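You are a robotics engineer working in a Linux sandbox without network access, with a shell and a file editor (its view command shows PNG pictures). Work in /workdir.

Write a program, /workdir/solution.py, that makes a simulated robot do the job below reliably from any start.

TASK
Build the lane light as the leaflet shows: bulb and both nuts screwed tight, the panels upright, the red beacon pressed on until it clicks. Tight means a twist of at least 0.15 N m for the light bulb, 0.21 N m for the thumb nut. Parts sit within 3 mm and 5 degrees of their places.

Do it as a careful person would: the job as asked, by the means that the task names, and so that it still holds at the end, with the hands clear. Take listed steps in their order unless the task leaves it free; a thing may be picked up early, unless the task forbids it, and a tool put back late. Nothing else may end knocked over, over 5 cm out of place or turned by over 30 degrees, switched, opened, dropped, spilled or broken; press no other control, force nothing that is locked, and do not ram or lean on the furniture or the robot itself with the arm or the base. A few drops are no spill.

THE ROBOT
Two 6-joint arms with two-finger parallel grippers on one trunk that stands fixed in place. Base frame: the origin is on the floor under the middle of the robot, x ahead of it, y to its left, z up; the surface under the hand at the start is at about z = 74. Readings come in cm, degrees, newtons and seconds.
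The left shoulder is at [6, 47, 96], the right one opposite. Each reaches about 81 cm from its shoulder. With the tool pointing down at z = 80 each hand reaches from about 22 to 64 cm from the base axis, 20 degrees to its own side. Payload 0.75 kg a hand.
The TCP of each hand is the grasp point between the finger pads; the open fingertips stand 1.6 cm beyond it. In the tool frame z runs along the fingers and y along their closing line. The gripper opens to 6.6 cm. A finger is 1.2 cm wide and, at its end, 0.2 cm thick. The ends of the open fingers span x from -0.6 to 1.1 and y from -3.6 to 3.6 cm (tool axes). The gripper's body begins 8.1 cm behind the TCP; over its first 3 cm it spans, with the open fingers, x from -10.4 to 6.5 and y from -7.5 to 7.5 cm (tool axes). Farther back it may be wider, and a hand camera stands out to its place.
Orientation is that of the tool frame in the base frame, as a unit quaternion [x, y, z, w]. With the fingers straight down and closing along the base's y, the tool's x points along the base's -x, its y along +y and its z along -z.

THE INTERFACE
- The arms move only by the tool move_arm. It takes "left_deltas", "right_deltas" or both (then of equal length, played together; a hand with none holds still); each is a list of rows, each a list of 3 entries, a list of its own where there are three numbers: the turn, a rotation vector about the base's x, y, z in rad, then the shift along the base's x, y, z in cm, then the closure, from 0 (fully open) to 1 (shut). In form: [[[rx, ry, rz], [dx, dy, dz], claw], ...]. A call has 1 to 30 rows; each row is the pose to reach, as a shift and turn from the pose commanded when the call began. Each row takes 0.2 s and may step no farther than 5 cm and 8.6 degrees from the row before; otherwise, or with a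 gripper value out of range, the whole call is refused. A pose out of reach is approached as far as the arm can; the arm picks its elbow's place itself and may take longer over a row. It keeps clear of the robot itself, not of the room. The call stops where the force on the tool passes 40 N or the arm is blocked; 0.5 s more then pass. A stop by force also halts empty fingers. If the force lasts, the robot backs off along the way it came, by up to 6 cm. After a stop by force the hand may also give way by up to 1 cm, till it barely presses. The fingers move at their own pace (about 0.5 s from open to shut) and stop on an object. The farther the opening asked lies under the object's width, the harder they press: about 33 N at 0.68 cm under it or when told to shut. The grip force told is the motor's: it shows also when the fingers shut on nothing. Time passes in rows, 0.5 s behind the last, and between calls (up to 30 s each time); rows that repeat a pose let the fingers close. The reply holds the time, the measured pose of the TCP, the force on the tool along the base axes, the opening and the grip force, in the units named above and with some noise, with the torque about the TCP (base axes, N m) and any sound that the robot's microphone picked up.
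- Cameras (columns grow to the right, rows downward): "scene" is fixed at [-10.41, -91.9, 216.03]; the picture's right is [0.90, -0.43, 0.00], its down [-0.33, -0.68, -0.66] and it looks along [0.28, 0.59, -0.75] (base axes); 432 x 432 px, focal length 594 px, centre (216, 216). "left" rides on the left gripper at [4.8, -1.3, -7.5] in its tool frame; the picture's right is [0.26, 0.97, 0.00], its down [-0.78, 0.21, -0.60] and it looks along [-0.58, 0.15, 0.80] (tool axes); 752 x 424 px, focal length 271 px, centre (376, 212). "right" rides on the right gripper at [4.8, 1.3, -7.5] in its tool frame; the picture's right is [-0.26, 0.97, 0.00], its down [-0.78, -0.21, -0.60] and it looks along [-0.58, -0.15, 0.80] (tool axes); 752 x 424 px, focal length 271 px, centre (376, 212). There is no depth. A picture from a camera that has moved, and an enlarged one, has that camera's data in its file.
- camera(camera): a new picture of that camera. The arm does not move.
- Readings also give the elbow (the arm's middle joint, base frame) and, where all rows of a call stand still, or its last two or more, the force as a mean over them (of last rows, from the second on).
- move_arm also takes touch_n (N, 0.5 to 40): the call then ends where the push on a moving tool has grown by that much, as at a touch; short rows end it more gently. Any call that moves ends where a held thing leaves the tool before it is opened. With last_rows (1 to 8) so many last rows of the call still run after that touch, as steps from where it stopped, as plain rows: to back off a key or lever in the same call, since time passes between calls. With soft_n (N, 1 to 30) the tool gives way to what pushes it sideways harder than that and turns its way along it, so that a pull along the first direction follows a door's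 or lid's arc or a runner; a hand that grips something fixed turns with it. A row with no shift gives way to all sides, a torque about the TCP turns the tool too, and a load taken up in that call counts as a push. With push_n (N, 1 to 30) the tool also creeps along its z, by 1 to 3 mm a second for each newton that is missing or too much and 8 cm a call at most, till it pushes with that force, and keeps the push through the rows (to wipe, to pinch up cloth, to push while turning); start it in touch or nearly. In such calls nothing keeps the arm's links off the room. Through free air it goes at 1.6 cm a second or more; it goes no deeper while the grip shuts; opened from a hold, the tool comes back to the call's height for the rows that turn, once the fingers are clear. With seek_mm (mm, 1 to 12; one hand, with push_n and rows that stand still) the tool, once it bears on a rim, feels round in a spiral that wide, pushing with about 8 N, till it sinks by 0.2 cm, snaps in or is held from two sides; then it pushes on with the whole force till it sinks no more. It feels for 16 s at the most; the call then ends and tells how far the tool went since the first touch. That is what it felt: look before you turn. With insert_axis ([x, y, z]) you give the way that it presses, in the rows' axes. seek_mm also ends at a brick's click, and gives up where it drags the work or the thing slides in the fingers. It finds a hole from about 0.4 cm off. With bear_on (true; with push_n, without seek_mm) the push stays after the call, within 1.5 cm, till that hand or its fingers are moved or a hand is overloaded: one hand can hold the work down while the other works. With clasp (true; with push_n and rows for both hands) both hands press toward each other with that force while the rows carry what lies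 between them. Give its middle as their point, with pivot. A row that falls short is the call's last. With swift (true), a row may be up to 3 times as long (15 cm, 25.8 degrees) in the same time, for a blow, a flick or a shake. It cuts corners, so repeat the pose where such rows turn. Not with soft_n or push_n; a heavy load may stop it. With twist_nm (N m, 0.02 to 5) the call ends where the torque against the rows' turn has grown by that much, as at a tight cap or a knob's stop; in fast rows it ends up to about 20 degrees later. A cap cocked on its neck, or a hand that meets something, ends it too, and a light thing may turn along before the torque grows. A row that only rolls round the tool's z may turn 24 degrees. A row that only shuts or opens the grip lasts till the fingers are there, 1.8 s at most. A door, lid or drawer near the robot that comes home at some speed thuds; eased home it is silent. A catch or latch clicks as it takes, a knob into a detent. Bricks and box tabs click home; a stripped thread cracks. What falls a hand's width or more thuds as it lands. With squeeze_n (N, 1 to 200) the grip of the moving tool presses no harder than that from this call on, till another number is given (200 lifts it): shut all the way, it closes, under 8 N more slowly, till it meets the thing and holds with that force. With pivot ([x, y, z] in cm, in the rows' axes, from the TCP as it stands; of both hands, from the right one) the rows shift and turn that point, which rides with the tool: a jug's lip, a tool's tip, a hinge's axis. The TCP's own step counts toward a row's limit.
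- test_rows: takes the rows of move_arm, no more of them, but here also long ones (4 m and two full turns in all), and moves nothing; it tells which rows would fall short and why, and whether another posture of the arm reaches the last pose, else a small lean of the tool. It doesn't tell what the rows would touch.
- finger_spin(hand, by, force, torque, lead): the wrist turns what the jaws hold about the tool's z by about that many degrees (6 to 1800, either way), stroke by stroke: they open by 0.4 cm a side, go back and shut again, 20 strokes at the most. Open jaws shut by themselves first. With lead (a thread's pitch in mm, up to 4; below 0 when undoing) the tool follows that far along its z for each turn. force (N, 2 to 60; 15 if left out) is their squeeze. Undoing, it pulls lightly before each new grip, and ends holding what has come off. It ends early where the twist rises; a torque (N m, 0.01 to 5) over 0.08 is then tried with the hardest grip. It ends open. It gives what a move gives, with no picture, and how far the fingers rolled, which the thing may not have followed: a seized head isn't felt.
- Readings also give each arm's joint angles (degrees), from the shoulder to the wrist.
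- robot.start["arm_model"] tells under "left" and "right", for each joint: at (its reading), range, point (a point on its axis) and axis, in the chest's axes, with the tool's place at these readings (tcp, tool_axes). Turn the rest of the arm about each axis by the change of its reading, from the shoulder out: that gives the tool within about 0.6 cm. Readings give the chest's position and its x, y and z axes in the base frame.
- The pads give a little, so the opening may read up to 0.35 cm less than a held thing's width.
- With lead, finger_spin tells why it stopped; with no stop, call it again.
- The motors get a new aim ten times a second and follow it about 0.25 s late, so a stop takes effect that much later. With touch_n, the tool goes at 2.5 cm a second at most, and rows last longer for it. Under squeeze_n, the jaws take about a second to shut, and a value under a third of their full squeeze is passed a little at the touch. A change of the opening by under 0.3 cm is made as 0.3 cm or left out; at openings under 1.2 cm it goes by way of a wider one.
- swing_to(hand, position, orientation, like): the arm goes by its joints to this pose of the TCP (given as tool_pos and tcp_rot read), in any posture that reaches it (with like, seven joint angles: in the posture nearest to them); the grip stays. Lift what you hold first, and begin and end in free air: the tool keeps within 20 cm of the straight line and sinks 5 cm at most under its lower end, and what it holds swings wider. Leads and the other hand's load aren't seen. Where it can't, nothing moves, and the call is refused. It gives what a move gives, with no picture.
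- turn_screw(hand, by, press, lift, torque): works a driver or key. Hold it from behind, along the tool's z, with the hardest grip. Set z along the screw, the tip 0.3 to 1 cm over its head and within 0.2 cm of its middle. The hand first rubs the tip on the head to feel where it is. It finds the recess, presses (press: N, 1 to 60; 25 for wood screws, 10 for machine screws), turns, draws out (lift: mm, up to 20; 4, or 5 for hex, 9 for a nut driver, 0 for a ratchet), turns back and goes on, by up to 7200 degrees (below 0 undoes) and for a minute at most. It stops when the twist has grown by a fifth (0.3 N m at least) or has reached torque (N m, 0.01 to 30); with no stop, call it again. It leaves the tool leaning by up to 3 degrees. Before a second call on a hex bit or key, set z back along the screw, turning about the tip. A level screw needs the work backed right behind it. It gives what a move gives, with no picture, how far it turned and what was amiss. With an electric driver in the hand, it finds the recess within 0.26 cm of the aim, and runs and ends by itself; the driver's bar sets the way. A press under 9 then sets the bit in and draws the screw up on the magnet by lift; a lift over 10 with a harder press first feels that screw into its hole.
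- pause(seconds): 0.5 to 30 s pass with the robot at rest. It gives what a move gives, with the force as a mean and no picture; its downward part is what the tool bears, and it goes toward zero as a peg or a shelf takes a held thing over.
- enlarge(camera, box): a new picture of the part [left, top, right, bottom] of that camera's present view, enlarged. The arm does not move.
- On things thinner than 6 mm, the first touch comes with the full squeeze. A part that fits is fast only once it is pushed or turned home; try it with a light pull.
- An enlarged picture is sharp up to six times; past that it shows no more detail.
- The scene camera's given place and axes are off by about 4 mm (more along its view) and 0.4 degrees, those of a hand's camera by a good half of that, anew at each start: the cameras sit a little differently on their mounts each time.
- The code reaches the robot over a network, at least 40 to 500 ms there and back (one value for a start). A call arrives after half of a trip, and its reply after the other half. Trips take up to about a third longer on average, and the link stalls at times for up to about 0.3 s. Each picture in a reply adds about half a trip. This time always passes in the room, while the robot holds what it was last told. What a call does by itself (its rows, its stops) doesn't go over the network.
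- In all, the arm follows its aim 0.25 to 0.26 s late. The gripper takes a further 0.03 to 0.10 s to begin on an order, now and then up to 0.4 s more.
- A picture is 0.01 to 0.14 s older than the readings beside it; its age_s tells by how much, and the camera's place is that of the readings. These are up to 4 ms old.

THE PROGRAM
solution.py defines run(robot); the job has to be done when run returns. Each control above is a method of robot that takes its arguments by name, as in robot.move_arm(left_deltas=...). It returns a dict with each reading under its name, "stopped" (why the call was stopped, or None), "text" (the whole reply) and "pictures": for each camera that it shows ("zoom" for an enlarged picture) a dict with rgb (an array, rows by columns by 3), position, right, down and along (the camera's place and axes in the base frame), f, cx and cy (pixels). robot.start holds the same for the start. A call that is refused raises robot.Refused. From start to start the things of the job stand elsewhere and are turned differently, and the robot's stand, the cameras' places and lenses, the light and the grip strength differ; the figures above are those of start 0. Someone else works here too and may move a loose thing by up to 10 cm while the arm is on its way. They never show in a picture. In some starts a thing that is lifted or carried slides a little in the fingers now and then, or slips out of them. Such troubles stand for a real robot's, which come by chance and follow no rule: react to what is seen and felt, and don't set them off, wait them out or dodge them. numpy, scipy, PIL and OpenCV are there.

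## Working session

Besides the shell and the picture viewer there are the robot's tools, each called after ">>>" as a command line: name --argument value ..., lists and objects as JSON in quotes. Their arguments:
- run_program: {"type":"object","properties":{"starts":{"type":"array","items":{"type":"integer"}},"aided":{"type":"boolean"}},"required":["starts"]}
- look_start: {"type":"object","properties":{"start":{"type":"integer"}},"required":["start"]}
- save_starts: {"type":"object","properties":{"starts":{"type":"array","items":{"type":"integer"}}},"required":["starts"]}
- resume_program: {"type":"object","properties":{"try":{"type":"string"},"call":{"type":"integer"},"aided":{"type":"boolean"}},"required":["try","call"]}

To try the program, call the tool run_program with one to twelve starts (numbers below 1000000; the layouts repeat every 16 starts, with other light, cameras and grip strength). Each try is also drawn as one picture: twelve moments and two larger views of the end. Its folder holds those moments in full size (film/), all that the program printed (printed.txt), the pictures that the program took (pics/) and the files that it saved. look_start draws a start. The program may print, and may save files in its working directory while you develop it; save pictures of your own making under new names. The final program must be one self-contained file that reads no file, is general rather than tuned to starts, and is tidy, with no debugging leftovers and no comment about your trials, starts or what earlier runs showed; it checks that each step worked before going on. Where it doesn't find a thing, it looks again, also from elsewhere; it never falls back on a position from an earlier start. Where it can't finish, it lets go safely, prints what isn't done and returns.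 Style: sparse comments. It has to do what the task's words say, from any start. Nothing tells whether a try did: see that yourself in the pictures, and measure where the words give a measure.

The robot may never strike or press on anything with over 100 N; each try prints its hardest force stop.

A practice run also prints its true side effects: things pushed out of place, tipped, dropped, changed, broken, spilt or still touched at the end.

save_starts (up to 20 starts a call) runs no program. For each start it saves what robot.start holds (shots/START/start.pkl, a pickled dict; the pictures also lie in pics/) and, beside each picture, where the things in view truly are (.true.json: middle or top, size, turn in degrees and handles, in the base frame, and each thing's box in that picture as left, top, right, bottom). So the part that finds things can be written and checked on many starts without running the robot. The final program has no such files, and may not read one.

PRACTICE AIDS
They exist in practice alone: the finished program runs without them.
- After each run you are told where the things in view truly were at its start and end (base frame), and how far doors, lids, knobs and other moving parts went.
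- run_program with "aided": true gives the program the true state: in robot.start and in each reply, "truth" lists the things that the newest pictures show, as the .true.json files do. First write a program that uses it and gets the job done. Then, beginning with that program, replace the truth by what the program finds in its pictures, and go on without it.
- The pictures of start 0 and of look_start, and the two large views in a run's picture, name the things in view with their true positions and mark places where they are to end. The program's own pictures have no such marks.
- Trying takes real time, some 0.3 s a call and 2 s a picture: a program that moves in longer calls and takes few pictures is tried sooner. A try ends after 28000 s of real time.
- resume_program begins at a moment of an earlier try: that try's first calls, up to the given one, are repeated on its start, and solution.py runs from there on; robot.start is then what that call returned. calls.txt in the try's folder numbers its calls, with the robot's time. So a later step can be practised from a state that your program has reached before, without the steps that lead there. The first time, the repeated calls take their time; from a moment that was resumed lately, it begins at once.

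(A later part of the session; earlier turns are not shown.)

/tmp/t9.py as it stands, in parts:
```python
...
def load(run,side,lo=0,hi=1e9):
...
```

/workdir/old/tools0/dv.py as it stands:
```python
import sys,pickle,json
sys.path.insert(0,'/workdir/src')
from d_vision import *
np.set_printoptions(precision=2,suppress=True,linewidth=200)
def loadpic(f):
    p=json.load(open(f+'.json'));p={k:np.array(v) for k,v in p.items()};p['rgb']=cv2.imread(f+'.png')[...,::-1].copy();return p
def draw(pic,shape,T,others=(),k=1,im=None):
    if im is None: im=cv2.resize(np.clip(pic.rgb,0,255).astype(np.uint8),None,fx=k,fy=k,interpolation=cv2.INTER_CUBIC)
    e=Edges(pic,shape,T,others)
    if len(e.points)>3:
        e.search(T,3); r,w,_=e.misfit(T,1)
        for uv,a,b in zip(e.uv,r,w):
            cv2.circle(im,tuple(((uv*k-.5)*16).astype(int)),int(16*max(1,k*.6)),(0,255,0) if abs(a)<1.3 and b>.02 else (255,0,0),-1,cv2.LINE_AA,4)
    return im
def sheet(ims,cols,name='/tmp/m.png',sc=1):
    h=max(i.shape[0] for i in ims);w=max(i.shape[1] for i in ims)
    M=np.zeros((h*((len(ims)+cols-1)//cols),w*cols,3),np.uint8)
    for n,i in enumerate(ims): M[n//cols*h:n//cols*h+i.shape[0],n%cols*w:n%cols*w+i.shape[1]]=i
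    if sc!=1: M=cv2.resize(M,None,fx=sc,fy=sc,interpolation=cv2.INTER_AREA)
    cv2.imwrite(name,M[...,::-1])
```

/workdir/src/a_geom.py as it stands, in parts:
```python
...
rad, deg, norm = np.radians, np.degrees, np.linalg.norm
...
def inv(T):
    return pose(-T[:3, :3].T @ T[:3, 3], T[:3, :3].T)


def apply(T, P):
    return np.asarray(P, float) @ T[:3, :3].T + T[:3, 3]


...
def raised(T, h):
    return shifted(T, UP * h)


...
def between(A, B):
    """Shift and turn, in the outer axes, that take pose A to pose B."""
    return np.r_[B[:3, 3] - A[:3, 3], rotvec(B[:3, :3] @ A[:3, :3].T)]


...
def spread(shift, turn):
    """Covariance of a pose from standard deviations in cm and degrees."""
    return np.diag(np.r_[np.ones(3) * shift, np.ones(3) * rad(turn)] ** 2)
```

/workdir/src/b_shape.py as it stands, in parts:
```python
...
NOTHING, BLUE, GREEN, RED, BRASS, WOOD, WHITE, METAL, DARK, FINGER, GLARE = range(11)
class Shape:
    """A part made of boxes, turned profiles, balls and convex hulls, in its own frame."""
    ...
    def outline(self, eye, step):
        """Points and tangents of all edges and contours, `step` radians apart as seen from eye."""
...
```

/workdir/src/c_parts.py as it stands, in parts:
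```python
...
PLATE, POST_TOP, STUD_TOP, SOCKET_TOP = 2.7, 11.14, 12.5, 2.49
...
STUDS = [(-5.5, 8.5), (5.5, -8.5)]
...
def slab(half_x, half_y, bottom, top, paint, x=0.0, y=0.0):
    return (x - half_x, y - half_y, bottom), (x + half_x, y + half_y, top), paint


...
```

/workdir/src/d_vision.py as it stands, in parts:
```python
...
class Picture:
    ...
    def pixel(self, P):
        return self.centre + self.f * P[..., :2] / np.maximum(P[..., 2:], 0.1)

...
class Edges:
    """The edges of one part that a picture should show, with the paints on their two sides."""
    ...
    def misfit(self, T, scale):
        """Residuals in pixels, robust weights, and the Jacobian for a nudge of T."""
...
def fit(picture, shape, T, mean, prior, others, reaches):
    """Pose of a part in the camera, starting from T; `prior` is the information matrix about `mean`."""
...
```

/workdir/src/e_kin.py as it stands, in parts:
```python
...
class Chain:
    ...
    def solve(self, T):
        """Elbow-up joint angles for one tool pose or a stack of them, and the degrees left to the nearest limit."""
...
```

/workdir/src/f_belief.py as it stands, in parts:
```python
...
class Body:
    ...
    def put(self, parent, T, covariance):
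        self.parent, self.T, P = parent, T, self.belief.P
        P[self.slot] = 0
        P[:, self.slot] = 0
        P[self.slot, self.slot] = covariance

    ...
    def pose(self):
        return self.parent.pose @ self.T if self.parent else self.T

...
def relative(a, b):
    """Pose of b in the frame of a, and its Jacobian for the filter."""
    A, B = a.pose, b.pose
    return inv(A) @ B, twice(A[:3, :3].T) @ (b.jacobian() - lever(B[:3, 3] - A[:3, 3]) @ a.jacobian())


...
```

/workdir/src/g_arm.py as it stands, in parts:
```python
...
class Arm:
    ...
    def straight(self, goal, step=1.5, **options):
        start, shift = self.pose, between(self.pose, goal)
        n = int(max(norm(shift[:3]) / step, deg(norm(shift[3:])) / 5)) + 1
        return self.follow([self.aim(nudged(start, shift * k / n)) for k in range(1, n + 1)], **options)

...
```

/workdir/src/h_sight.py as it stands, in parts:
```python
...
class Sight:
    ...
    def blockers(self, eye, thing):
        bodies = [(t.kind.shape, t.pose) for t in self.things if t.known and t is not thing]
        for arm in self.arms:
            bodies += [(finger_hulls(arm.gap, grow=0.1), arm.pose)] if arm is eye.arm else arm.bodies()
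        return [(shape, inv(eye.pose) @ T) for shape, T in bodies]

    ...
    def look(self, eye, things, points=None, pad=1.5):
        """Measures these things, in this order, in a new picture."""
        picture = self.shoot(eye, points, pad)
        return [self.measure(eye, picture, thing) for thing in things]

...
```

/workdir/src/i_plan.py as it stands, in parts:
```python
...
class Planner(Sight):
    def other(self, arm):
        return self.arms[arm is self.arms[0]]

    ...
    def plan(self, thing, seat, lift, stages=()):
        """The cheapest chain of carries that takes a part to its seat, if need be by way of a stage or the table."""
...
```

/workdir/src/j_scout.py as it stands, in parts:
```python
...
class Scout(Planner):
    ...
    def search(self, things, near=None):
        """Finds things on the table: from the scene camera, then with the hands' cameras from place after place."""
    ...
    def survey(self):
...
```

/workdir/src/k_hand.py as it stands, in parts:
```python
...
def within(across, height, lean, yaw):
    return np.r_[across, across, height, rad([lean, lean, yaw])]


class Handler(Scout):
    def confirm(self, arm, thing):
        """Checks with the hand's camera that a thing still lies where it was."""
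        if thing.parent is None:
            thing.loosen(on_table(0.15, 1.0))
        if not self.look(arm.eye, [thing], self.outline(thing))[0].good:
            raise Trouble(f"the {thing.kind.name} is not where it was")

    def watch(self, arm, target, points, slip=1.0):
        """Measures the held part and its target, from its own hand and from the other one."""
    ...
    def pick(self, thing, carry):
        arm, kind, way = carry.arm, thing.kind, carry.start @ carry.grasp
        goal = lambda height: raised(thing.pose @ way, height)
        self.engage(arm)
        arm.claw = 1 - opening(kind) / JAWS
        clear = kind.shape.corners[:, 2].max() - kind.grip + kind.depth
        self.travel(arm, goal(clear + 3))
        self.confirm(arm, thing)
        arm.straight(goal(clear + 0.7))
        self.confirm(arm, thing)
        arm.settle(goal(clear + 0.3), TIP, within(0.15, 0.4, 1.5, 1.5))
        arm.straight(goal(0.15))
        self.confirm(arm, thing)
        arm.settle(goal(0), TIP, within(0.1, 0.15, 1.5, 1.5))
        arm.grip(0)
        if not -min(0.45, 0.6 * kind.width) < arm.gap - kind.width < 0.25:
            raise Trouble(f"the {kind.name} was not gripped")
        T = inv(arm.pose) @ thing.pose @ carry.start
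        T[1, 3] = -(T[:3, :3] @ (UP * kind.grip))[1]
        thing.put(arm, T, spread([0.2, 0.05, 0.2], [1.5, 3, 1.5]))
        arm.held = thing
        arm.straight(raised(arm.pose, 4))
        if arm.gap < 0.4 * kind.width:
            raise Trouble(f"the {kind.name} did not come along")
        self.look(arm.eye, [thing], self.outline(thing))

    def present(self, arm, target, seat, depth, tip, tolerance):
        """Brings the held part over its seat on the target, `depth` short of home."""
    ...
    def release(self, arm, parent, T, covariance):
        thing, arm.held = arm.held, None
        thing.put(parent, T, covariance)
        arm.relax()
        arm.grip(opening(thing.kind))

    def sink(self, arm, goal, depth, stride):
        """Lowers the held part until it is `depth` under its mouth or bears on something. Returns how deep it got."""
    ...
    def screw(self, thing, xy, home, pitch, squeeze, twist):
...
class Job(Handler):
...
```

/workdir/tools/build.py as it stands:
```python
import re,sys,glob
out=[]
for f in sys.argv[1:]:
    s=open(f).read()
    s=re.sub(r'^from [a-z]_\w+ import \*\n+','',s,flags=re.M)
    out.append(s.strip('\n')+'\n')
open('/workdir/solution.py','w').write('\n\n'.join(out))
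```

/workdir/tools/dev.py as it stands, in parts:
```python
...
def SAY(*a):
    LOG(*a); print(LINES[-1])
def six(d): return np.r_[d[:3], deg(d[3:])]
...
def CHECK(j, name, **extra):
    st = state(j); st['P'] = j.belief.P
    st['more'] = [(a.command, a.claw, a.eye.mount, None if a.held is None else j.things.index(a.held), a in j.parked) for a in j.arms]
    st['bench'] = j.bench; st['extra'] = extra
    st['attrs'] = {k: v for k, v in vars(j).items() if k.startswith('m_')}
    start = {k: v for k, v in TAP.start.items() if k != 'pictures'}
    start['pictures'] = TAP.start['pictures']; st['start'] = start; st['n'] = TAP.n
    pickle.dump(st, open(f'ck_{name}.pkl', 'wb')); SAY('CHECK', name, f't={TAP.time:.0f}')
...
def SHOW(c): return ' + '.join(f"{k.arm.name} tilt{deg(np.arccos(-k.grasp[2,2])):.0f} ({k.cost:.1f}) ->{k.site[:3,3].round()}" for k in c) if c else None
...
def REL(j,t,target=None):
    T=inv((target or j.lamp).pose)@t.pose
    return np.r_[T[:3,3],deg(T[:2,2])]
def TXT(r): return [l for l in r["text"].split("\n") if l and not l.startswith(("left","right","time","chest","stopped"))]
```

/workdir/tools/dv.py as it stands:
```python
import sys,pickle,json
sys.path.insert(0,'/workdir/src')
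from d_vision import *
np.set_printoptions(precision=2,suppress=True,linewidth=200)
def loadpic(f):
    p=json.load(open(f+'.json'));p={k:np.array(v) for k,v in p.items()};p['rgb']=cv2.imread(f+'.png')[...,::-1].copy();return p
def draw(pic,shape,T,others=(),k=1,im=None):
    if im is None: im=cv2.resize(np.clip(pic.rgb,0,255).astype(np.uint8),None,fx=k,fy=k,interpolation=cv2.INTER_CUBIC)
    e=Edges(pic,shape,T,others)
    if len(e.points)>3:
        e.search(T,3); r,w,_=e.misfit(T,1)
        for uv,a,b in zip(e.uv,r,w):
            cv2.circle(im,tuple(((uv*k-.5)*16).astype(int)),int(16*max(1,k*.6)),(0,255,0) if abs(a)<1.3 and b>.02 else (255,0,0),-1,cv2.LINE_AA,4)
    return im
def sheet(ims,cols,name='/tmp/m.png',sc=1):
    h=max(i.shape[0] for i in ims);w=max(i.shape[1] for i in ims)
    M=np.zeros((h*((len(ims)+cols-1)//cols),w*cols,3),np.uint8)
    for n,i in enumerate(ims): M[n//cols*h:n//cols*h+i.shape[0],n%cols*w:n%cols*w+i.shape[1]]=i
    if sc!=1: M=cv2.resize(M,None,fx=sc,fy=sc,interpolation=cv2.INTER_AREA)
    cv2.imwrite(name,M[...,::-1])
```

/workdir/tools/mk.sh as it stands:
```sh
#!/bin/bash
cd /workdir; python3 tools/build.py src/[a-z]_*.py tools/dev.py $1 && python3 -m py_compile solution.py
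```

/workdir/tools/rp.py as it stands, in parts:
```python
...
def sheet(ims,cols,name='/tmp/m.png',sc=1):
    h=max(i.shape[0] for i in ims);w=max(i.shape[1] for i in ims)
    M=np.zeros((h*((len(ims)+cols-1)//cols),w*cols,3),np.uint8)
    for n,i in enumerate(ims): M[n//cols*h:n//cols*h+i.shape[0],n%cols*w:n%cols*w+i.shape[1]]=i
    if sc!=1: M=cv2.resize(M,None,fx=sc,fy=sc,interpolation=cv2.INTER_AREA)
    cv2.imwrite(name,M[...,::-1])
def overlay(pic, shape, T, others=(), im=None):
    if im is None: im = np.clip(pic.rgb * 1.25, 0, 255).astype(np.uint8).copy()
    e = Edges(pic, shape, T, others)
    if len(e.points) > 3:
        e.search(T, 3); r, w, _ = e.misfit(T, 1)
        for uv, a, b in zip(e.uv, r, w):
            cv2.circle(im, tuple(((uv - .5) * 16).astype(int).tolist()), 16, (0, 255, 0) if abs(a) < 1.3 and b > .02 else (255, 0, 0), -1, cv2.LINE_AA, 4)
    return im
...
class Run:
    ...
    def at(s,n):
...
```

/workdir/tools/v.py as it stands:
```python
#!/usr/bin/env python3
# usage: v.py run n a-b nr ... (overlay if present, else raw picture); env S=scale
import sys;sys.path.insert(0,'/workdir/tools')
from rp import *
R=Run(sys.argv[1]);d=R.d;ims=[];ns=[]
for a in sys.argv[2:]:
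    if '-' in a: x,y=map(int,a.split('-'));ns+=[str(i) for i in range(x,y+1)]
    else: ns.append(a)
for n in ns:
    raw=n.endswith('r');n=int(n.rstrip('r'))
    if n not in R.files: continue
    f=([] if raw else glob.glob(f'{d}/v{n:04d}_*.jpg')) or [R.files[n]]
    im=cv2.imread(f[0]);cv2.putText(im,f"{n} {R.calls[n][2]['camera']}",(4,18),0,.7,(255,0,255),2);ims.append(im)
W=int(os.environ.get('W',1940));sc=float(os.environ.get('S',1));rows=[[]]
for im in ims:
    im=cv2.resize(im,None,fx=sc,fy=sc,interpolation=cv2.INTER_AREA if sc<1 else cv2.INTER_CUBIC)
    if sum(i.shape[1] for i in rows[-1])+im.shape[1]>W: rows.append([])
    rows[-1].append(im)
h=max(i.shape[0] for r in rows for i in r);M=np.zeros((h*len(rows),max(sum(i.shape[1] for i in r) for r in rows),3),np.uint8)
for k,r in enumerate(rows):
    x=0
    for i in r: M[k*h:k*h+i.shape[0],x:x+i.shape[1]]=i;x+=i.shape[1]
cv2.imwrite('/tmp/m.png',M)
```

View /tmp/m.png

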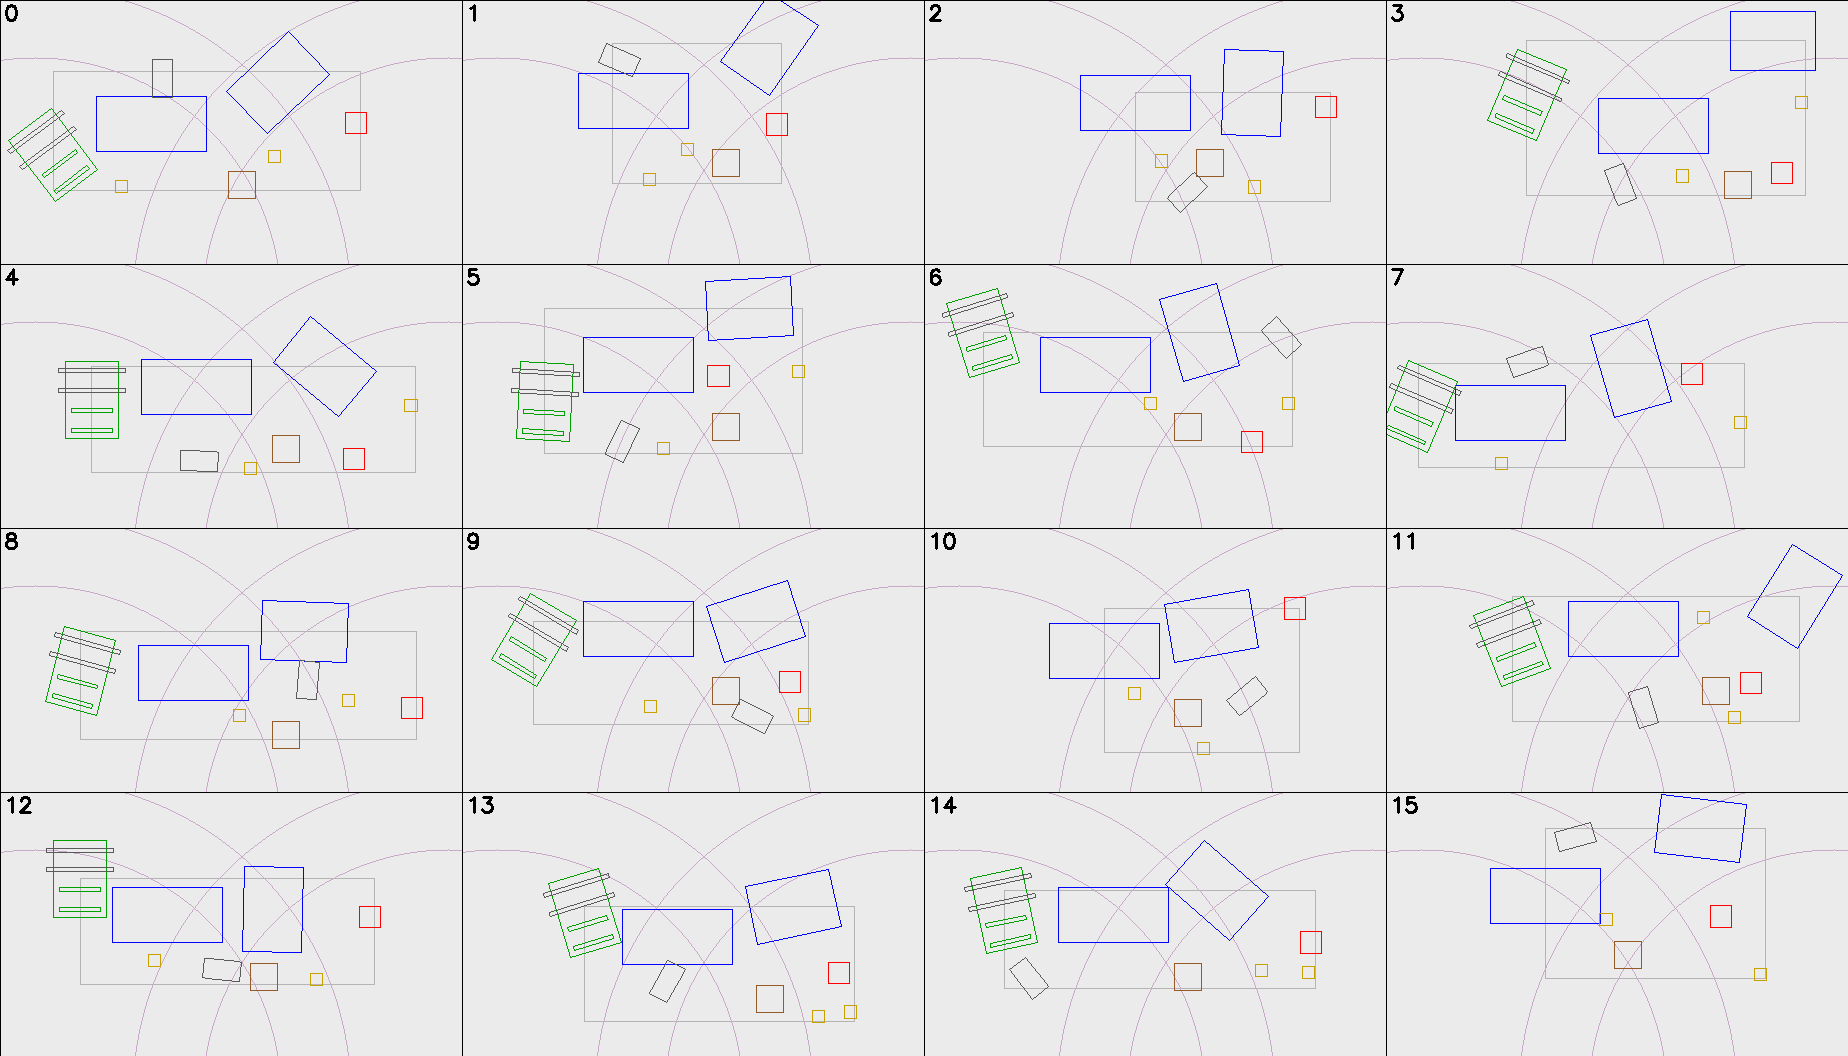

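```bash
cd /workdir; python3 - <<'E'
s=open('src/k_hand.py').read()
s=s.replace("""        arm.straight(goal(0.15))
        self.confirm(arm, thing)
""","""        arm.straight(goal(0.7))
        self.confirm(arm, thing)
        arm.straight(goal(0.25))
""")
open('src/k_hand.py','w').write(s)
E
cat > /tmp/x8.py <<'E'
@traced
def run(robot):
    j=Job(robot);j.survey()
    t=j.roof;seat=pose((0,0,POST_TOP))
    c=j.plan(t,j.lamp.pose@seat,3);SAY(SHOW(c));k=c[0];arm=k.arm
    j.pick(t,k);seat=seat@k.end;SAY('hand',six(between(inv(k.grasp),t.T)))
    goal=j.present(arm,j.lamp,seat,STUD_TOP-POST_TOP,[(*xy,0) for xy in STUDS],within(.06,.25,.7,.35))
    SAY('sunk',j.sink(arm,goal,1.36,.6),arm.force,REL(j,t))
    j.release(arm,j.lamp,inv(j.lamp.pose)@t.pose,spread(.1,.5))
    arm.straight(raised(arm.pose,6))
    for e in (arm.eye,j.arms[0].eye,j.scene): j.look(e,[j.lamp,t],j.outline(t));SAY(REL(j,t))
    top=t.T[2,3]+.42
    t=j.beacon;seat=pose((0,0,top))
    c=j.plan(t,j.lamp.pose@seat,4);SAY(SHOW(c));k=c[0];arm=k.arm
    j.pick(t,k);seat=seat@k.end;SAY('hand',six(between(inv(k.grasp),t.T)))
    goal=j.present(arm,j.lamp,seat,1.93,[(0,0,0),(0,0,2),(0,0,-2)],within(.08,.25,1.,10))
    SAY(REL(j,t))
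    SAY('sunk',j.sink(arm,goal,1.93,.4),arm.force,REL(j,t))
    for d in np.arange(2.2,5,.4):
        r=arm.straight(goal(-d),touching=True);SAY(d,REL(j,t),arm.force,TXT(r),r['stopped'])
        if arm.force[2]>30 or 'click' in r['text'] or r['stopped']: break
    j.release(arm,j.lamp,inv(j.lamp.pose)@t.pose,spread(.2,2))
    arm.straight(raised(arm.pose,5))
    for e in (arm.eye,j.other(arm).eye,j.scene): j.look(e,[j.lamp,t],j.outline(t),4);SAY(REL(j,t))
    t=j.nuts[0];seat=pose((*STUDS[0],top))
    c=j.plan(t,j.lamp.pose@seat,3);SAY(SHOW(c));k=c[0];arm=k.arm
    j.pick(t,k);seat=seat@k.end;SAY('hand',six(between(inv(k.grasp),t.T)))
    goal=j.present(arm,j.lamp,seat,STUD_TOP-top,[(0,0,0),(0,0,1.5),(0,0,-1)],within(.06,.25,1.5,10))
    SAY(REL(j,t))
    SAY('sunk',j.sink(arm,goal,.9,.3),arm.force,REL(j,t))
    j.watch(arm,j.lamp,j.outline(t),.5);SAY(REL(j,t))
    j.release(arm,j.lamp,inv(j.lamp.pose)@t.pose,spread(.1,2))
    arm.straight(raised(arm.pose,2))
    for e in (arm.eye,j.other(arm).eye,j.scene): j.look(e,[j.lamp,t],j.outline(t),4);SAY(REL(j,t))
    CHECK(j,'free')
    t.put(j.lamp,pose((*STUDS[0],t.T[2,3])),spread(.02,.3))
    SAY(j.screw(t,STUDS[0],top+.2,.1,25,.3))
E
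tools/mk.sh /tmp/x8.py
```

```text
(no output)
```

>>> run_program --starts '[13]'

```text
start 13: the program ran to its end; ended at 125 s after 99 calls; force stops 0; side effects: none; picture: runs/019_start13/film.png
truly, at the start (base frame, cm): side panel middle [40.8, 25.1, 79.9], turned -73.0 degrees; number panel middle [49.4, 27.7, 79.9], turned -73.0 degrees; side panel middle [45.1, 26.4, 79.9], turned -73.0 degrees; number panel middle [53.7, 29.0, 79.9], turned -73.0 degrees; lamp roof middle [48.9, -20.3, 75.2], turned -78.0 degrees; light bulb middle [30.5, 9.1, 75.9], turned 146.0 degrees; thumb nut middle [23.9, -26.0, 74.7], turned 112.0 degrees; thumb nut middle [25.0, -33.3, 74.7], turned 106.0 degrees; red beacon middle [33.8, -30.7, 76.4], turned -69.0 degrees; bulb holder middle [28.0, -15.0, 75.0], turned -90.0 degrees; panel rack middle [47.5, 27.1, 75.0], turned -73.0 degrees
truly, at the end (base frame, cm): side panel middle [40.8, 25.1, 79.9], turned -73.0 degrees; number panel middle [49.4, 27.7, 79.9], turned -73.0 degrees; side panel middle [45.1, 26.4, 79.9], turned -73.0 degrees; number panel middle [53.7, 29.0, 79.9], turned -73.0 degrees; lamp roof middle [41.0, 4.1, 89.2], turned -90.0 degrees; light bulb middle [30.5, 9.1, 75.9], turned 146.0 degrees; thumb nut middle [23.9, -26.0, 74.7], turned 112.0 degrees; thumb nut middle [25.0, -33.3, 74.7], turned 106.0 degrees; red beacon middle [33.8, -30.7, 76.4], turned -69.0 degrees; bulb holder middle [28.0, -15.0, 75.0], turned -90.0 degrees; panel rack middle [47.5, 27.1, 75.0], turned -73.0 degrees
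[28] right tilt18 (2.6) ->[41.  4. 88.]
[40] hand [ 0.04  0.01 -0.04  0.16 -0.15 -0.05]
[89] sunk 1.36 [0.6 1.  7.6] [-0.01  0.12 11.14 -0.7  -0.76]
[93] [-0.04  0.11 11.16 -0.61  0.02]
[94] [-0.06  0.11 11.3  -0.85  0.08]
[95] [-0.04  0.11 11.29 -0.85  0.08]
[95] right tilt24 (3.3) ->[41.  4. 88.]
[99] Traceback (most recent call last):
  File "solution.py", line 1535, in run
    try: body(TAP)
         ~~~~^^^^^
  File "solution.py", line 1563, in run
    j.pick(t,k);seat=seat@k.end;SAY('hand',six(between(inv(k.grasp),t.T)))
    ~~~~~~^^^^^
  File "solution.py", line 1334, in pick
    self.confirm(arm, thing)
    ~~~~~~~~~~~~^^^^^^^^^^^^
  File "solution.py", line 1316, in confirm
    raise Trouble(f"the {thing.kind.name} is not where it was")
<run_path>.Trouble: the beacon is not where it was
```

```bash
cd /workdir; sed -n 1,200p runs/019_start13/log.txt | cut -c1-150 | grep -v "^\[[1-9]\]" | tail -95; S=0.6 tools/v.py 019/13 93-99
```

```text
[21]   find scene thumb nut True 1 pics 0.3s [ 24.95 -33.14  74.  ] -0.00
[22]   find scene thumb nut True 1 pics 0.5s [ 23.86 -25.79  74.  ] -0.00
[24]     see left base ok 87/103 [ 0.41  0.83 -1.79  1.99 -2.23 -0.7 ] 1.3s
[24]     see left roof ok 33/48 [ 0.1   0.31  0.09  0.05 -0.15  0.14] 0.2s
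[24]     see left bulb holder ok 19/28 [ 0.   -0.11 -0.19  0.13 -0.28 -0.05] 0.2s
[25]     see left base ok 181/198 [-0.08 -0.51 -0.23  0.   -0.26  0.16] 0.6s
[27]     see right base ok 116/121 [-0.42  1.19  0.61  1.02  1.44  0.4 ] 0.2s
[27]     see right roof ok 47/47 [-0.01 -0.28  0.16 -0.09 -0.05 -0.01] 0.0s
[27]     see right bulb holder NO 0/0 [0. 0. 0. 0. 0. 0.] 0.0s
[28]     see right base ok 224/232 [-0.06  0.29 -0.15 -0.36  0.4   0.17] 0.0s
[28] right tilt18 (2.6) ->[41.  4. 88.]
[30]     see right roof ok 176/179 [ 0.29 -0.48  0.32 -0.23 -0.01  0.14] 0.1s
[31]   straight right [ 0.01  0.08  0.17  0.18 -0.17 -0.5 ] F [-2.9 -1.4  2.1]
[32]     see right roof ok 176/181 [-0.01  0.01 -0.01 -0.04 -0.06  0.11] 0.1s
[33]   settle right True 1 [ 0.03  0.07  0.58  0.22 -0.12 -0.61] -> [ 0.13  0.04  0.07  0.04 -0.39 -0.12]
[34]   straight right [-0.06 -0.1  -0.15 -0.33  0.1  -0.01] F [-1.3 -0.8  1.2]
[35]     see right roof ok 183/189 [ 0.04 -0.01 -0.01 -0.03 -0.01 -0.01] 0.1s
[36]   straight right [0.01 0.02 0.13 0.01 0.16 0.19] F [-3.2 -1.9  1.3]
[37]   settle right True 1 [0.01 0.02 0.38 0.01 0.16 0.19] -> [ 0.04  0.04  0.01 -0.03  0.27  0.16]
[38]   grip right (0,) gap 3.47 33.70
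[39]   straight right [ 0.29 -0.12 -0.11 -0.07 -0.15 -0.34] F [ 0.3  0.3 -5. ]
[40]     see right roof ok 142/148 [-0.01  0.03  0.02  0.21 -0.25 -0.31] 0.1s
[40] hand [ 0.04  0.01 -0.04  0.16 -0.15 -0.05]
[42]     see right base NO 0/0 [0. 0. 0. 0. 0. 0.] 0.0s
[45]     see left base ok 279/305 [-0.69 -0.07 -0.48  0.68  0.11 -0.67] 0.8s
[46]     see right roof ok 129/148 [-0.   -0.01  0.   -0.04 -0.03  0.04] 0.6s
[46]     see right base NO 0/0 [0. 0. 0. 0. 0. 0.] 0.0s
[47]     see left base ok 188/212 [-0.03 -0.02  0.04 -0.03 -0.1   0.08] 0.5s
[47]     see left roof NO 105/188 [-0.42  0.1   0.3   1.01 -0.78 -0.26] 0.8s
[48]     see scene base ok 18/19 [ 0.04 -0.08 -0.22  0.01 -0.02  0.02] 0.0s
[48]     see scene roof ok 54/64 [-0.41  0.23  0.38  0.14  0.08 -0.29] 0.6s
[49]   straight right [-0.01 -0.14  0.12 -0.13 -0.22 -0.38] F [ 0.3  0.  -1.1]
[50]     see right roof ok 124/148 [ 0.    0.   -0.01 -0.03  0.    0.04] 0.4s
[50]     see right base NO 0/0 [0. 0. 0. 0. 0. 0.] 0.0s
[51]     see left base ok 157/180 [-0.01 -0.02  0.01 -0.01 -0.04  0.03] 0.6s
[51]     see left roof ok 152/225 [-0.29  0.26  0.23  1.02 -0.74  0.14] 0.8s
[52]     see scene base ok 15/16 [ 0.02 -0.04 -0.11  0.   -0.01  0.01] 0.1s
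[52]     see scene roof ok 55/63 [0.   0.01 0.02 0.   0.02 0.  ] 0.5s
[62]   settle right False 10 [-0.17  0.09  0.92  0.8  -0.84 -0.21] -> [ 0.06  0.07 -0.09  0.06  0.28 -0.  ]
[63]     see right roof ok 133/148 [ 0.    0.    0.   -0.08  0.06  0.03] 0.4s
[63]     see right base NO 0/0 [0. 0. 0. 0. 0. 0.] 0.0s
[64]     see left base ok 138/151 [ 0.02 -0.02 -0.01 -0.01 -0.01  0.03] 0.5s
[64]     see left roof NO 131/220 [-0.05  0.02  0.03  0.12 -0.2   0.04] 0.8s
[65]     see scene base ok 17/17 [ 0.04 -0.06 -0.17 -0.    0.    0.01] 0.0s
[65]     see scene roof ok 58/61 [-0.02  0.02  0.11  0.02  0.01  0.04] 0.0s
[75]   settle right False 10 [ 0.06  0.07 -0.08 -0.01  0.34  0.02] -> [-0.08 -0.05 -0.49 -0.3   0.33 -0.26]
[76]     see right roof ok 131/148 [ 0.    0.    0.   -0.02  0.01  0.03] 0.4s
[76]     see right base NO 0/0 [0. 0. 0. 0. 0. 0.] 0.0s
[77]     see left base ok 125/130 [ 0.02 -0.02 -0.01 -0.01 -0.02  0.01] 0.0s
[77]     see left roof ok 129/205 [-0.06  0.04  0.05  0.18 -0.26  0.05] 0.8s
[78]     see scene base ok 14/14 [ 0.01 -0.02 -0.06 -0.   -0.    0.  ] 0.1s
[78]     see scene roof ok 57/62 [-0.04  0.01  0.07  0.01  0.03  0.  ] 0.4s
[79]   settle right True 1 [-0.12 -0.02 -0.44 -0.14  0.16 -0.2 ] -> [-0.03  0.04  0.02  0.18 -0.34  0.18]
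[80]     see right roof ok 131/148 [ 0.    0.   -0.   -0.06  0.04  0.03] 0.4s
[80]     see right base NO 0/0 [0. 0. 0. 0. 0. 0.] 0.0s
[81]     see left base ok 139/152 [ 0.01 -0.02 -0.01 -0.01 -0.    0.01] 0.5s
[81]     see left roof ok 133/218 [-0.02  0.    0.03  0.09 -0.09 -0.  ] 0.5s
[82]     see scene base ok 15/15 [ 0.02 -0.03 -0.09  0.   -0.01  0.  ] 0.0s
[82]     see scene roof ok 55/61 [-0.01  0.    0.05  0.02  0.02 -0.01] 0.4s
[83]   straight right [-0.03  0.03  0.15  0.22 -0.38  0.15] F [-0.7 -0.6 -1.3]
[84]   straight right [-0.03  0.    0.24  0.05 -0.27  0.12] F [ 1.3  2.2 -0.4]
[85]   straight right [-0.04  0.    0.25  0.13 -0.21  0.08] F [ 0.9  1.3 -0.1]
[86]   straight right [-0.08 -0.02  0.13  0.12 -0.27  0.  ] F [2.7 4.6 6.1]
[87]   straight right [ 0.01  0.07  0.35  0.44 -0.5  -0.03] F [2.  3.3 4.1]
[88]   straight right [ 0.02  0.1   0.61  0.52 -0.52 -0.13] F [1.2 2.3 1. ]
[89]   straight right [-0.04  0.09  0.7   0.77 -0.69  0.13] F [0.6 1.  7.6]
[89] sunk 1.36 [0.6 1.  7.6] [-0.01  0.12 11.14 -0.7  -0.76]
[91]   grip right (5.7,) gap 5.69 0.00
[92]   straight right [-0.04 -0.2   0.2   0.25 -0.63  0.23] F [-5.2 -6.5 -1.9]
[93]     see right base ok 19/24 [ 0.14  0.06  0.1   0.1  -0.19  0.05] 0.6s
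[93]     see right roof ok 147/155 [-0.05 -0.03  0.04 -0.86  0.07  0.18] 0.2s
[93] [-0.04  0.11 11.16 -0.61  0.02]
[94]     see left base ok 175/193 [ 0.   -0.02  0.01  0.    0.03  0.01] 0.6s
[94]     see left roof ok 202/255 [-0.1   0.02  0.19 -0.09 -0.25  0.07] 0.5s
[94] [-0.06  0.11 11.3  -0.85  0.08]
[95]     see scene base ok 26/31 [ 0.04 -0.04 -0.13 -0.02 -0.01  0.01] 0.5s
[95]     see scene roof ok 69/72 [ 0.01  0.12  0.25 -0.01  0.02 -0.01] 0.0s
[95] [-0.04  0.11 11.29 -0.85  0.08]
[95] right tilt24 (3.3) ->[41.  4. 88.]
[99]     see right beacon NO 55/130 [-0.    0.14  0.07  0.09 -0.02 -6.92] 0.4s
[99] Traceback (most recent call last):
  File "solution.py", line 1535, in run
    try: body(TAP)
         ~~~~^^^^^
  File "solution.py", line 1563, in run
    j.pick(t,k);seat=seat@k.end;SAY('hand',six(between(inv(k.grasp),t.T)))
    ~~~~~~^^^^^
  File "solution.py", line 1334, in pick
    self.confirm(arm, thing)
    ~~~~~~~~~~~~^^^^^^^^^^^^
  File "solution.py", line 1316, in confirm
    raise Trouble(f"the {thing.kind.name} is not where it was")
<run_path>.Trouble: the beacon is not where it was

[99] end: sim 124.40 real 133.54 cpu 25.66
```

View /tmp/m.png

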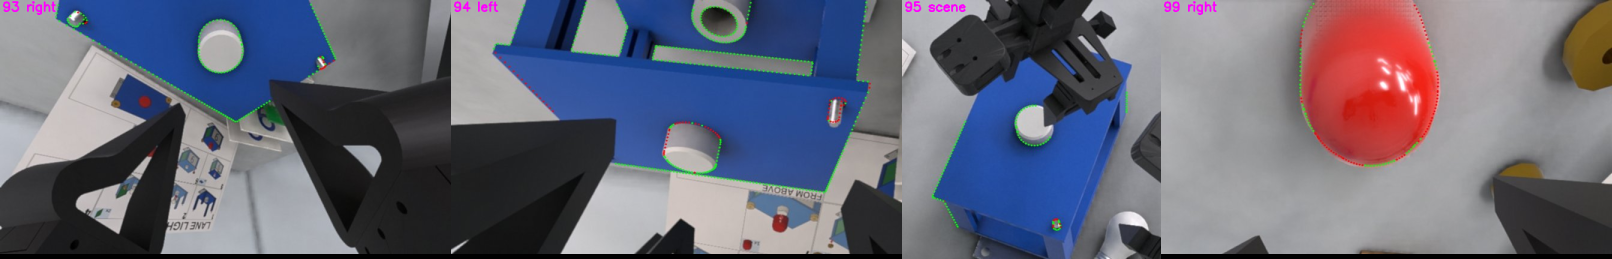

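```bash
cd /workdir; S=1.25 tools/v.py 019/13 99 99r 94 81
```

```text
(no output)
```

View /tmp/m.png

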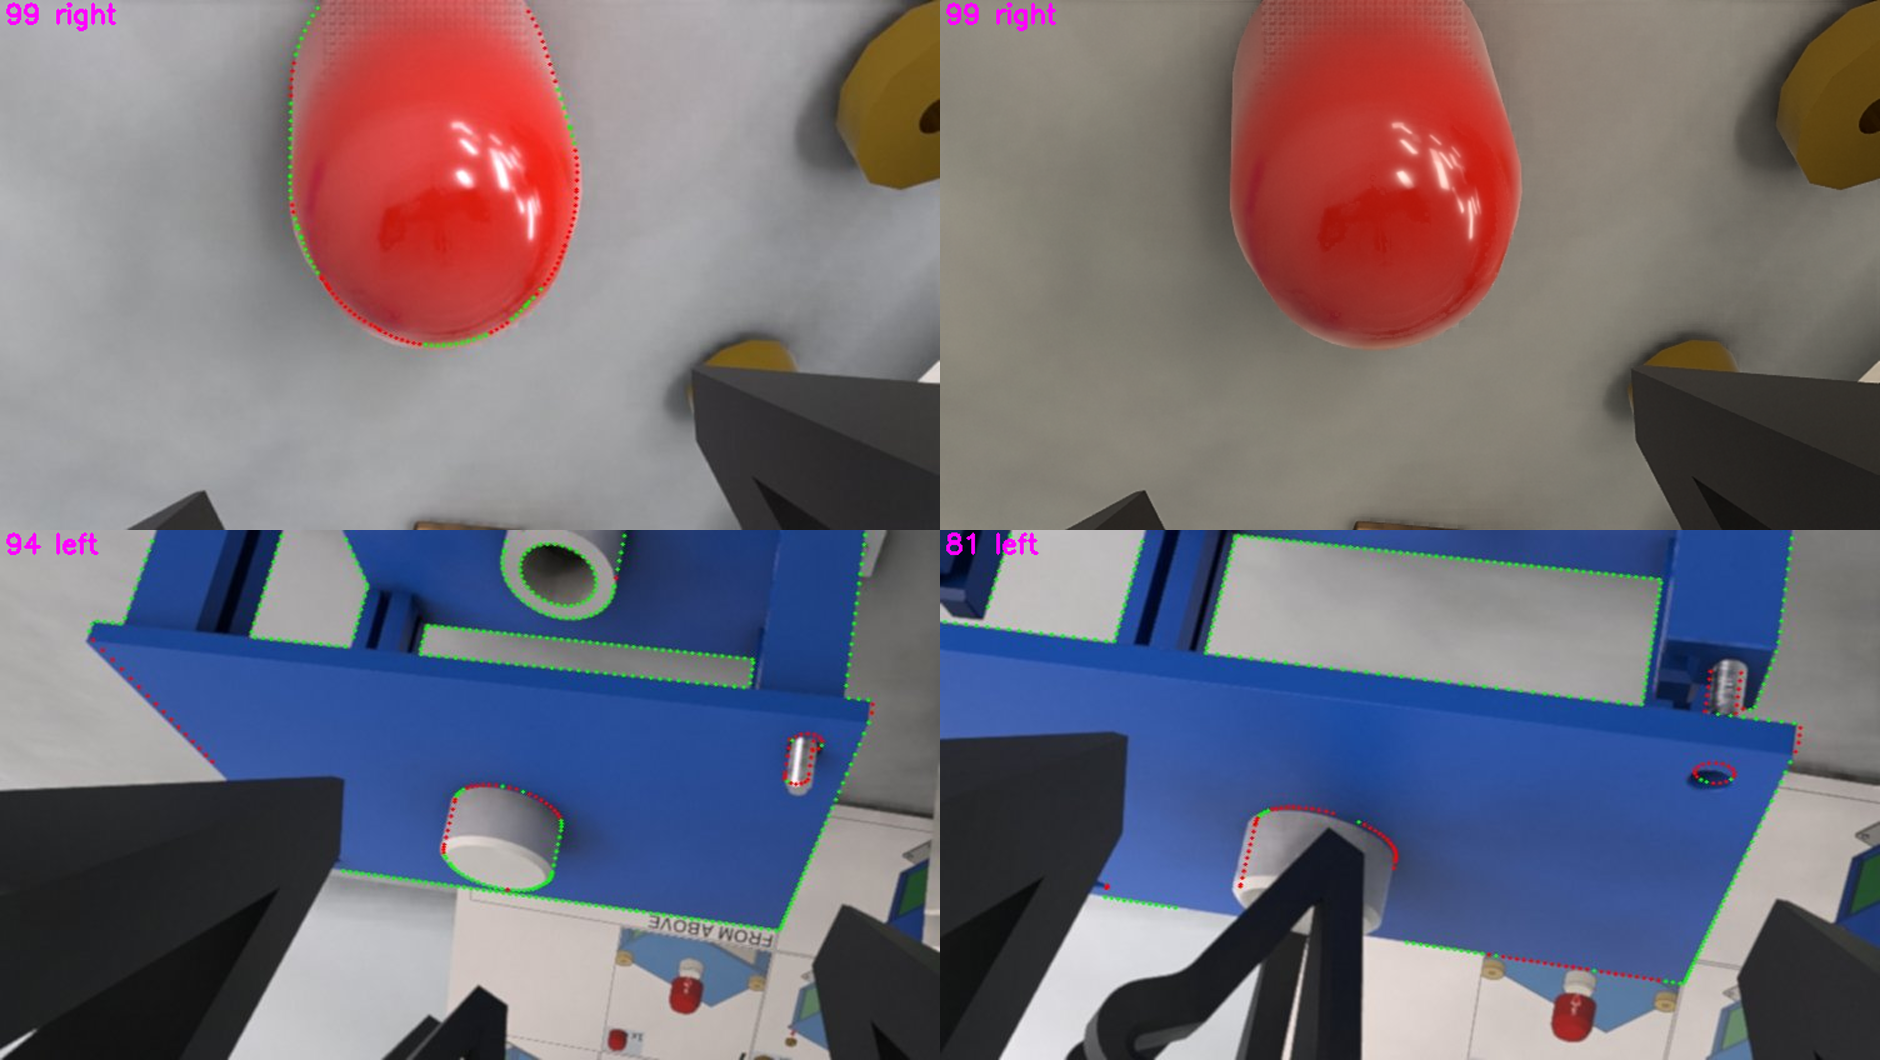

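```bash
cd /workdir; cat tools/pf.py; cat shots/13/pics/000_scene.true.json | python3 -c "
import json,sys
for t in json.load(sys.stdin)['things']: print(t)"
```

```text
# generic shape-parameter fit
import sys;sys.path.insert(0,'/workdir/tools')
from dv import *
from scipy.spatial import cKDTree
def prior_cam(T,sp,sr,so=0.2,sro=3):
    A=np.eye(6);A[:3,3:]=-skew(T[:3,3])
    C=A@np.diag([sp**2]*3+[rad(sr)**2]*3)@A.T+np.diag([so**2]*3+[rad(sro)**2]*3)
    return np.linalg.inv(C)
def pfit(make,P,names,V,its=5,sd=0.3,verbose=True):
    for it in range(its):
        S=make(**P);n=len(names);H=np.eye(n)/sd**2;g=np.zeros(n);allr=[]
        SS=[make(**{**P,k:P[k]+.01}) for k in names]
        for v in V:
            f=fit([v['pic']],S,v['T'],v['prior'],v['o'],reaches=(5,2.5),mean=v['mean']);v['T']=f.T;v['share']=f.share
            if f.share<.4: continue
            e=Edges(v['pic'],S,f.T,v['o']);e.search(f.T,7 if it<its-2 else 3);r,w,J=e.misfit(f.T,3 if it<its-2 else 1)
            eye=inv(f.T)[:3,3];Jp=[]
            for s2 in SS:
                pts,tan=s2.outline(eye,5/v['pic'].f)
                i=cKDTree(pts).query(e.points)[1]
                X=pts[i]+tan[i]*((e.points-pts[i])*tan[i]).sum(1)[:,None]
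                X=np.where((norm(X-e.points,axis=1)<.04)[:,None],X,e.points)
                Jp.append(((v['pic'].pixel(apply(f.T,X))-e.uv)*e.normal).sum(1)/.01)
            Jp=np.array(Jp).T
            A=np.linalg.inv((J.T*w)@J+v['prior']);B=(J.T*w)@Jp
            H+=(Jp.T*w)@Jp-B.T@A@B;g+=(Jp.T*w)@r-B.T@A@((J.T*w)@r+v['prior']@between(v['mean'],f.T));allr.append(r[w>.2])
        d=-np.linalg.solve(H,g)
        for k,x in zip(names,d):P[k]+=float(x)
        if verbose and it==its-1: print({k:round(float(x),3) for k,x in P.items()},'sd',np.sqrt(np.diag(np.linalg.inv(H))),'rms',np.concatenate(allr).std().round(3),np.array([v['share'] for v in V]))
    return P
{'name': 'side panel', 'centre': [40.8, 25.1, 79.9], 'size': [9.3, 0.4, 10.9], 'yaw': -73.0, 'tilt': 3, 'foot_top_z': [74.5, 85.4], 'box': [153, 283, 162, 327]}
{'name': 'number panel', 'centre': [49.4, 27.7, 79.9], 'size': [15.3, 0.4, 10.9], 'yaw': -73.0, 'tilt': 3, 'foot_top_z': [74.5, 85.4], 'box': [113, 270, 131, 337]}
{'name': 'side panel', 'centre': [45.1, 26.4, 79.9], 'size': [9.3, 0.4, 10.9], 'yaw': -73.0, 'tilt': 3, 'foot_top_z': [74.5, 85.4], 'box': [134, 282, 145, 326]}
{'name': 'number panel', 'centre': [53.7, 29.0, 79.9], 'size': [15.3, 0.4, 10.9], 'yaw': -73.0, 'tilt': 3, 'foot_top_z': [74.5, 85.4], 'box': [94, 269, 115, 336]}
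{'name': 'lamp roof', 'centre': [48.9, -20.3, 75.2], 'size': [19.4, 13.4, 2.4], 'yaw': -78.0, 'tilt': 0, 'foot_top_z': [74.0, 76.4], 'box': [168, 133, 219, 185]}
{'name': 'light bulb', 'centre': [30.5, 9.1, 75.9], 'size': [4.5, 4.5, 7.8], 'yaw': 146.0, 'tilt': 79, 'foot_top_z': [72.2, 79.7], 'box': [206, 253, 229, 279]}
{'name': 'thumb nut', 'centre': [23.9, -26.0, 74.7], 'size': [2.8, 2.7, 1.5], 'yaw': 112.0, 'tilt': 0, 'foot_top_z': [74.0, 75.5], 'box': [271, 165, 281, 174]}
{'name': 'thumb nut', 'centre': [25.0, -33.3, 74.7], 'size': [2.8, 2.7, 1.5], 'yaw': 106.0, 'tilt': 0, 'foot_top_z': [74.0, 75.5], 'box': [275, 144, 284, 154]}
{'name': 'red beacon', 'centre': [33.8, -30.7, 76.4], 'size': [4.8, 4.8, 4.9], 'yaw': -69.0, 'tilt': 0, 'foot_top_z': [74.0, 78.9], 'box': [242, 136, 259, 156]}
{'name': 'bulb holder', 'centre': [28.0, -15.0, 75.0], 'size': [6.0, 6.0, 2.0], 'yaw': -90.0, 'tilt': 0, 'foot_top_z': [74.0, 76.0], 'box': [248, 186, 265, 197]}
{'name': 'panel rack', 'centre': [47.5, 27.1, 75.0], 'size': [12.0, 17.5, 2.0], 'yaw': -73.0, 'tilt': 0, 'foot_top_z': [74.0, 76.0], 'box': [106, 283, 170, 333]}
```

```bash
cd /workdir; cat > tools/pf.py <<'E'
# generic shape-parameter fit over views: dict(pic,T,o,make)
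import sys;sys.path.insert(0,'/workdir/tools')
from rp import *
from scipy.spatial import cKDTree
def view(R,n,which,make,skip=()):
    j,eye,pic=R.at(n);t=which(j);T=relative(eye,t)[0]
    for s in skip: s(j).known=False
    return dict(pic=pic,T=T,mean=T,o=j.blockers(eye,t),make=make,n=n,prior=np.linalg.inv(spread(1.,3)))
def pfit(P,names,V,its=6,sd=0.3):
    for it in range(its):
        n=len(names);H=np.eye(n)/sd**2;g=np.zeros(n);allr=[]
        for v in V:
            S=v['make'](P);SS=[v['make']({**P,k:P[k]+.01}) for k in names]
            f=fit(v['pic'],S,v['T'],v['mean'],v['prior'],v['o'],(9,6,4,2.5) if it==0 else (5,2.5));v['T']=f.T;v['share']=f.share
            if f.share<.4: continue
            e=Edges(v['pic'],S,f.T,v['o']);e.search(f.T,8 if it<its-2 else 3);r,w,J=e.misfit(f.T,4 if it<its-2 else 1)
            eye=inv(f.T)[:3,3];Jp=[]
            for s2 in SS:
                pts,tan=s2.outline(eye,5/v['pic'].f)
                i=cKDTree(pts).query(e.points)[1]
                X=pts[i]+tan[i]*((e.points-pts[i])*tan[i]).sum(1)[:,None]
                X=np.where((norm(X-e.points,axis=1)<.04)[:,None],X,e.points)
                Jp.append(((v['pic'].pixel(apply(f.T,X))-e.uv)*e.normal).sum(1)/.01)
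            Jp=np.array(Jp).T
            A=np.linalg.inv((J.T*w)@J+v['prior']);B=(J.T*w)@Jp
            H+=(Jp.T*w)@Jp-B.T@A@B;g+=(Jp.T*w)@r-B.T@A@((J.T*w)@r+v['prior']@between(v['mean'],f.T));allr.append(r[w>.2])
        d=-np.linalg.solve(H,g)
        for k,x in zip(names,d):P[k]+=float(x)
    print({k:(round(P[k],3),round(float(s),3)) for k,s in zip(names,np.sqrt(np.diag(np.linalg.inv(H))))},'rms',np.concatenate(allr).std().round(3),np.array([v['share'] for v in V]))
    return P
def draw(P,V,cols=3,sc=1):
    sheet([overlay(v['pic'],v['make'](P),v['T'],v['o']) for v in V],cols,sc=sc)
E
cat > /tmp/f1.py <<'E'
import sys;sys.path.insert(0,'/workdir/tools')
from pf import *
P=dict(px=6.27,py=9.28,post=11.14,stud=12.5,sr=.28,sx=5.5,sy=8.5,w=2.02,sock=2.49,sock_r=1.98,rx=6.7,ry=9.7,t=.42,kr=1.745,kh=2.35,seat=11.3,hr=.355,pt=.8)
def lampp(P):
    return ([slab(P['px'],P['py'],-P['pt'],0,BLUE),slab(3.8,12.5,-PLATE,.4-PLATE,METAL)]+[slab(P['w']/2,P['w']/2,0,P['post'],BLUE,x*(P['px']-P['w']/2),y*(P['py']-P['w']/2)) for x in(-1,1) for y in(-1,1)],
      [((0,0),[(P['sock_r'],0),(P['sock_r'],P['sock'],WHITE),(1.355,P['sock'],WHITE),(1.355,.4,DARK),(0,.4,DARK)])]+[((s*P['sx'],-s*P['sy']),[(P['sr'],P['post']),(P['sr'],P['stud']-.08,METAL),(P['sr']-.08,P['stud'],METAL),(0,P['stud'],METAL)]) for s in(-1,1)])
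def roofp(P,z=0):
    t=P['t']+z;h=P['kh']+z
    return ([slab(P['rx'],P['ry'],z,t,BLUE)],[((0,0),[(P['kr'],t),(P['kr'],h-.2,WHITE),(P['kr']-.2,h,WHITE),(0,h,WHITE)])]+[((s*P['sx'],-s*P['sy']),[(P['hr'],t+.005),(0,t+.005,DARK)]) for s in(-1,1)])
lamp=lambda P:Shape(*lampp(P),vague=chamfered)
roof=lambda P:Shape(*roofp(P))
def both(P):
    a,b=lampp(P),roofp(P,P['seat']);return Shape(a[0]+b[0],a[1]+b[1],vague=lambda X:X[:,2]<-.55)
V=[]
R=Run('019/13')
for n in (25,28,45,47,51,64,81): V.append(view(R,n,lambda j:j.lamp,lamp))
for n in (30,32,35,40,47,51,64,81,82): V.append(view(R,n,lambda j:j.roof,roof))
for n in (93,94,95): V.append(view(R,n,lambda j:j.lamp,both,[lambda j:j.roof]))
names=[k for k in P if k not in('ry','pt')]
P=pfit(P,names,V,8)
draw(P,[V[i] for i in (2,5,9,13,17,18)],2,1.25)
E
python3 /tmp/f1.py
```

```text
{'px': (6.193, 0.006), 'py': (9.202, 0.006), 'post': (11.01, 0.022), 'stud': (12.492, 0.025), 'sr': (0.298, 0.004), 'sx': (5.488, 0.009), 'sy': (8.495, 0.005), 'w': (2.009, 0.003), 'sock': (2.457, 0.012), 'sock_r': (1.97, 0.007), 'rx': (6.704, 0.006), 't': (0.586, 0.006), 'kr': (1.782, 0.003), 'kh': (2.383, 0.01), 'seat': (11.045, 0.018), 'hr': (0.395, 0.004)} rms 0.239 [0.96 0.97 0.95 0.95 0.95 0.95 0.97 1.   1.   0.99 0.98 0.86 0.91 0.85 0.87 1.   0.83 0.91 0.94]
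```

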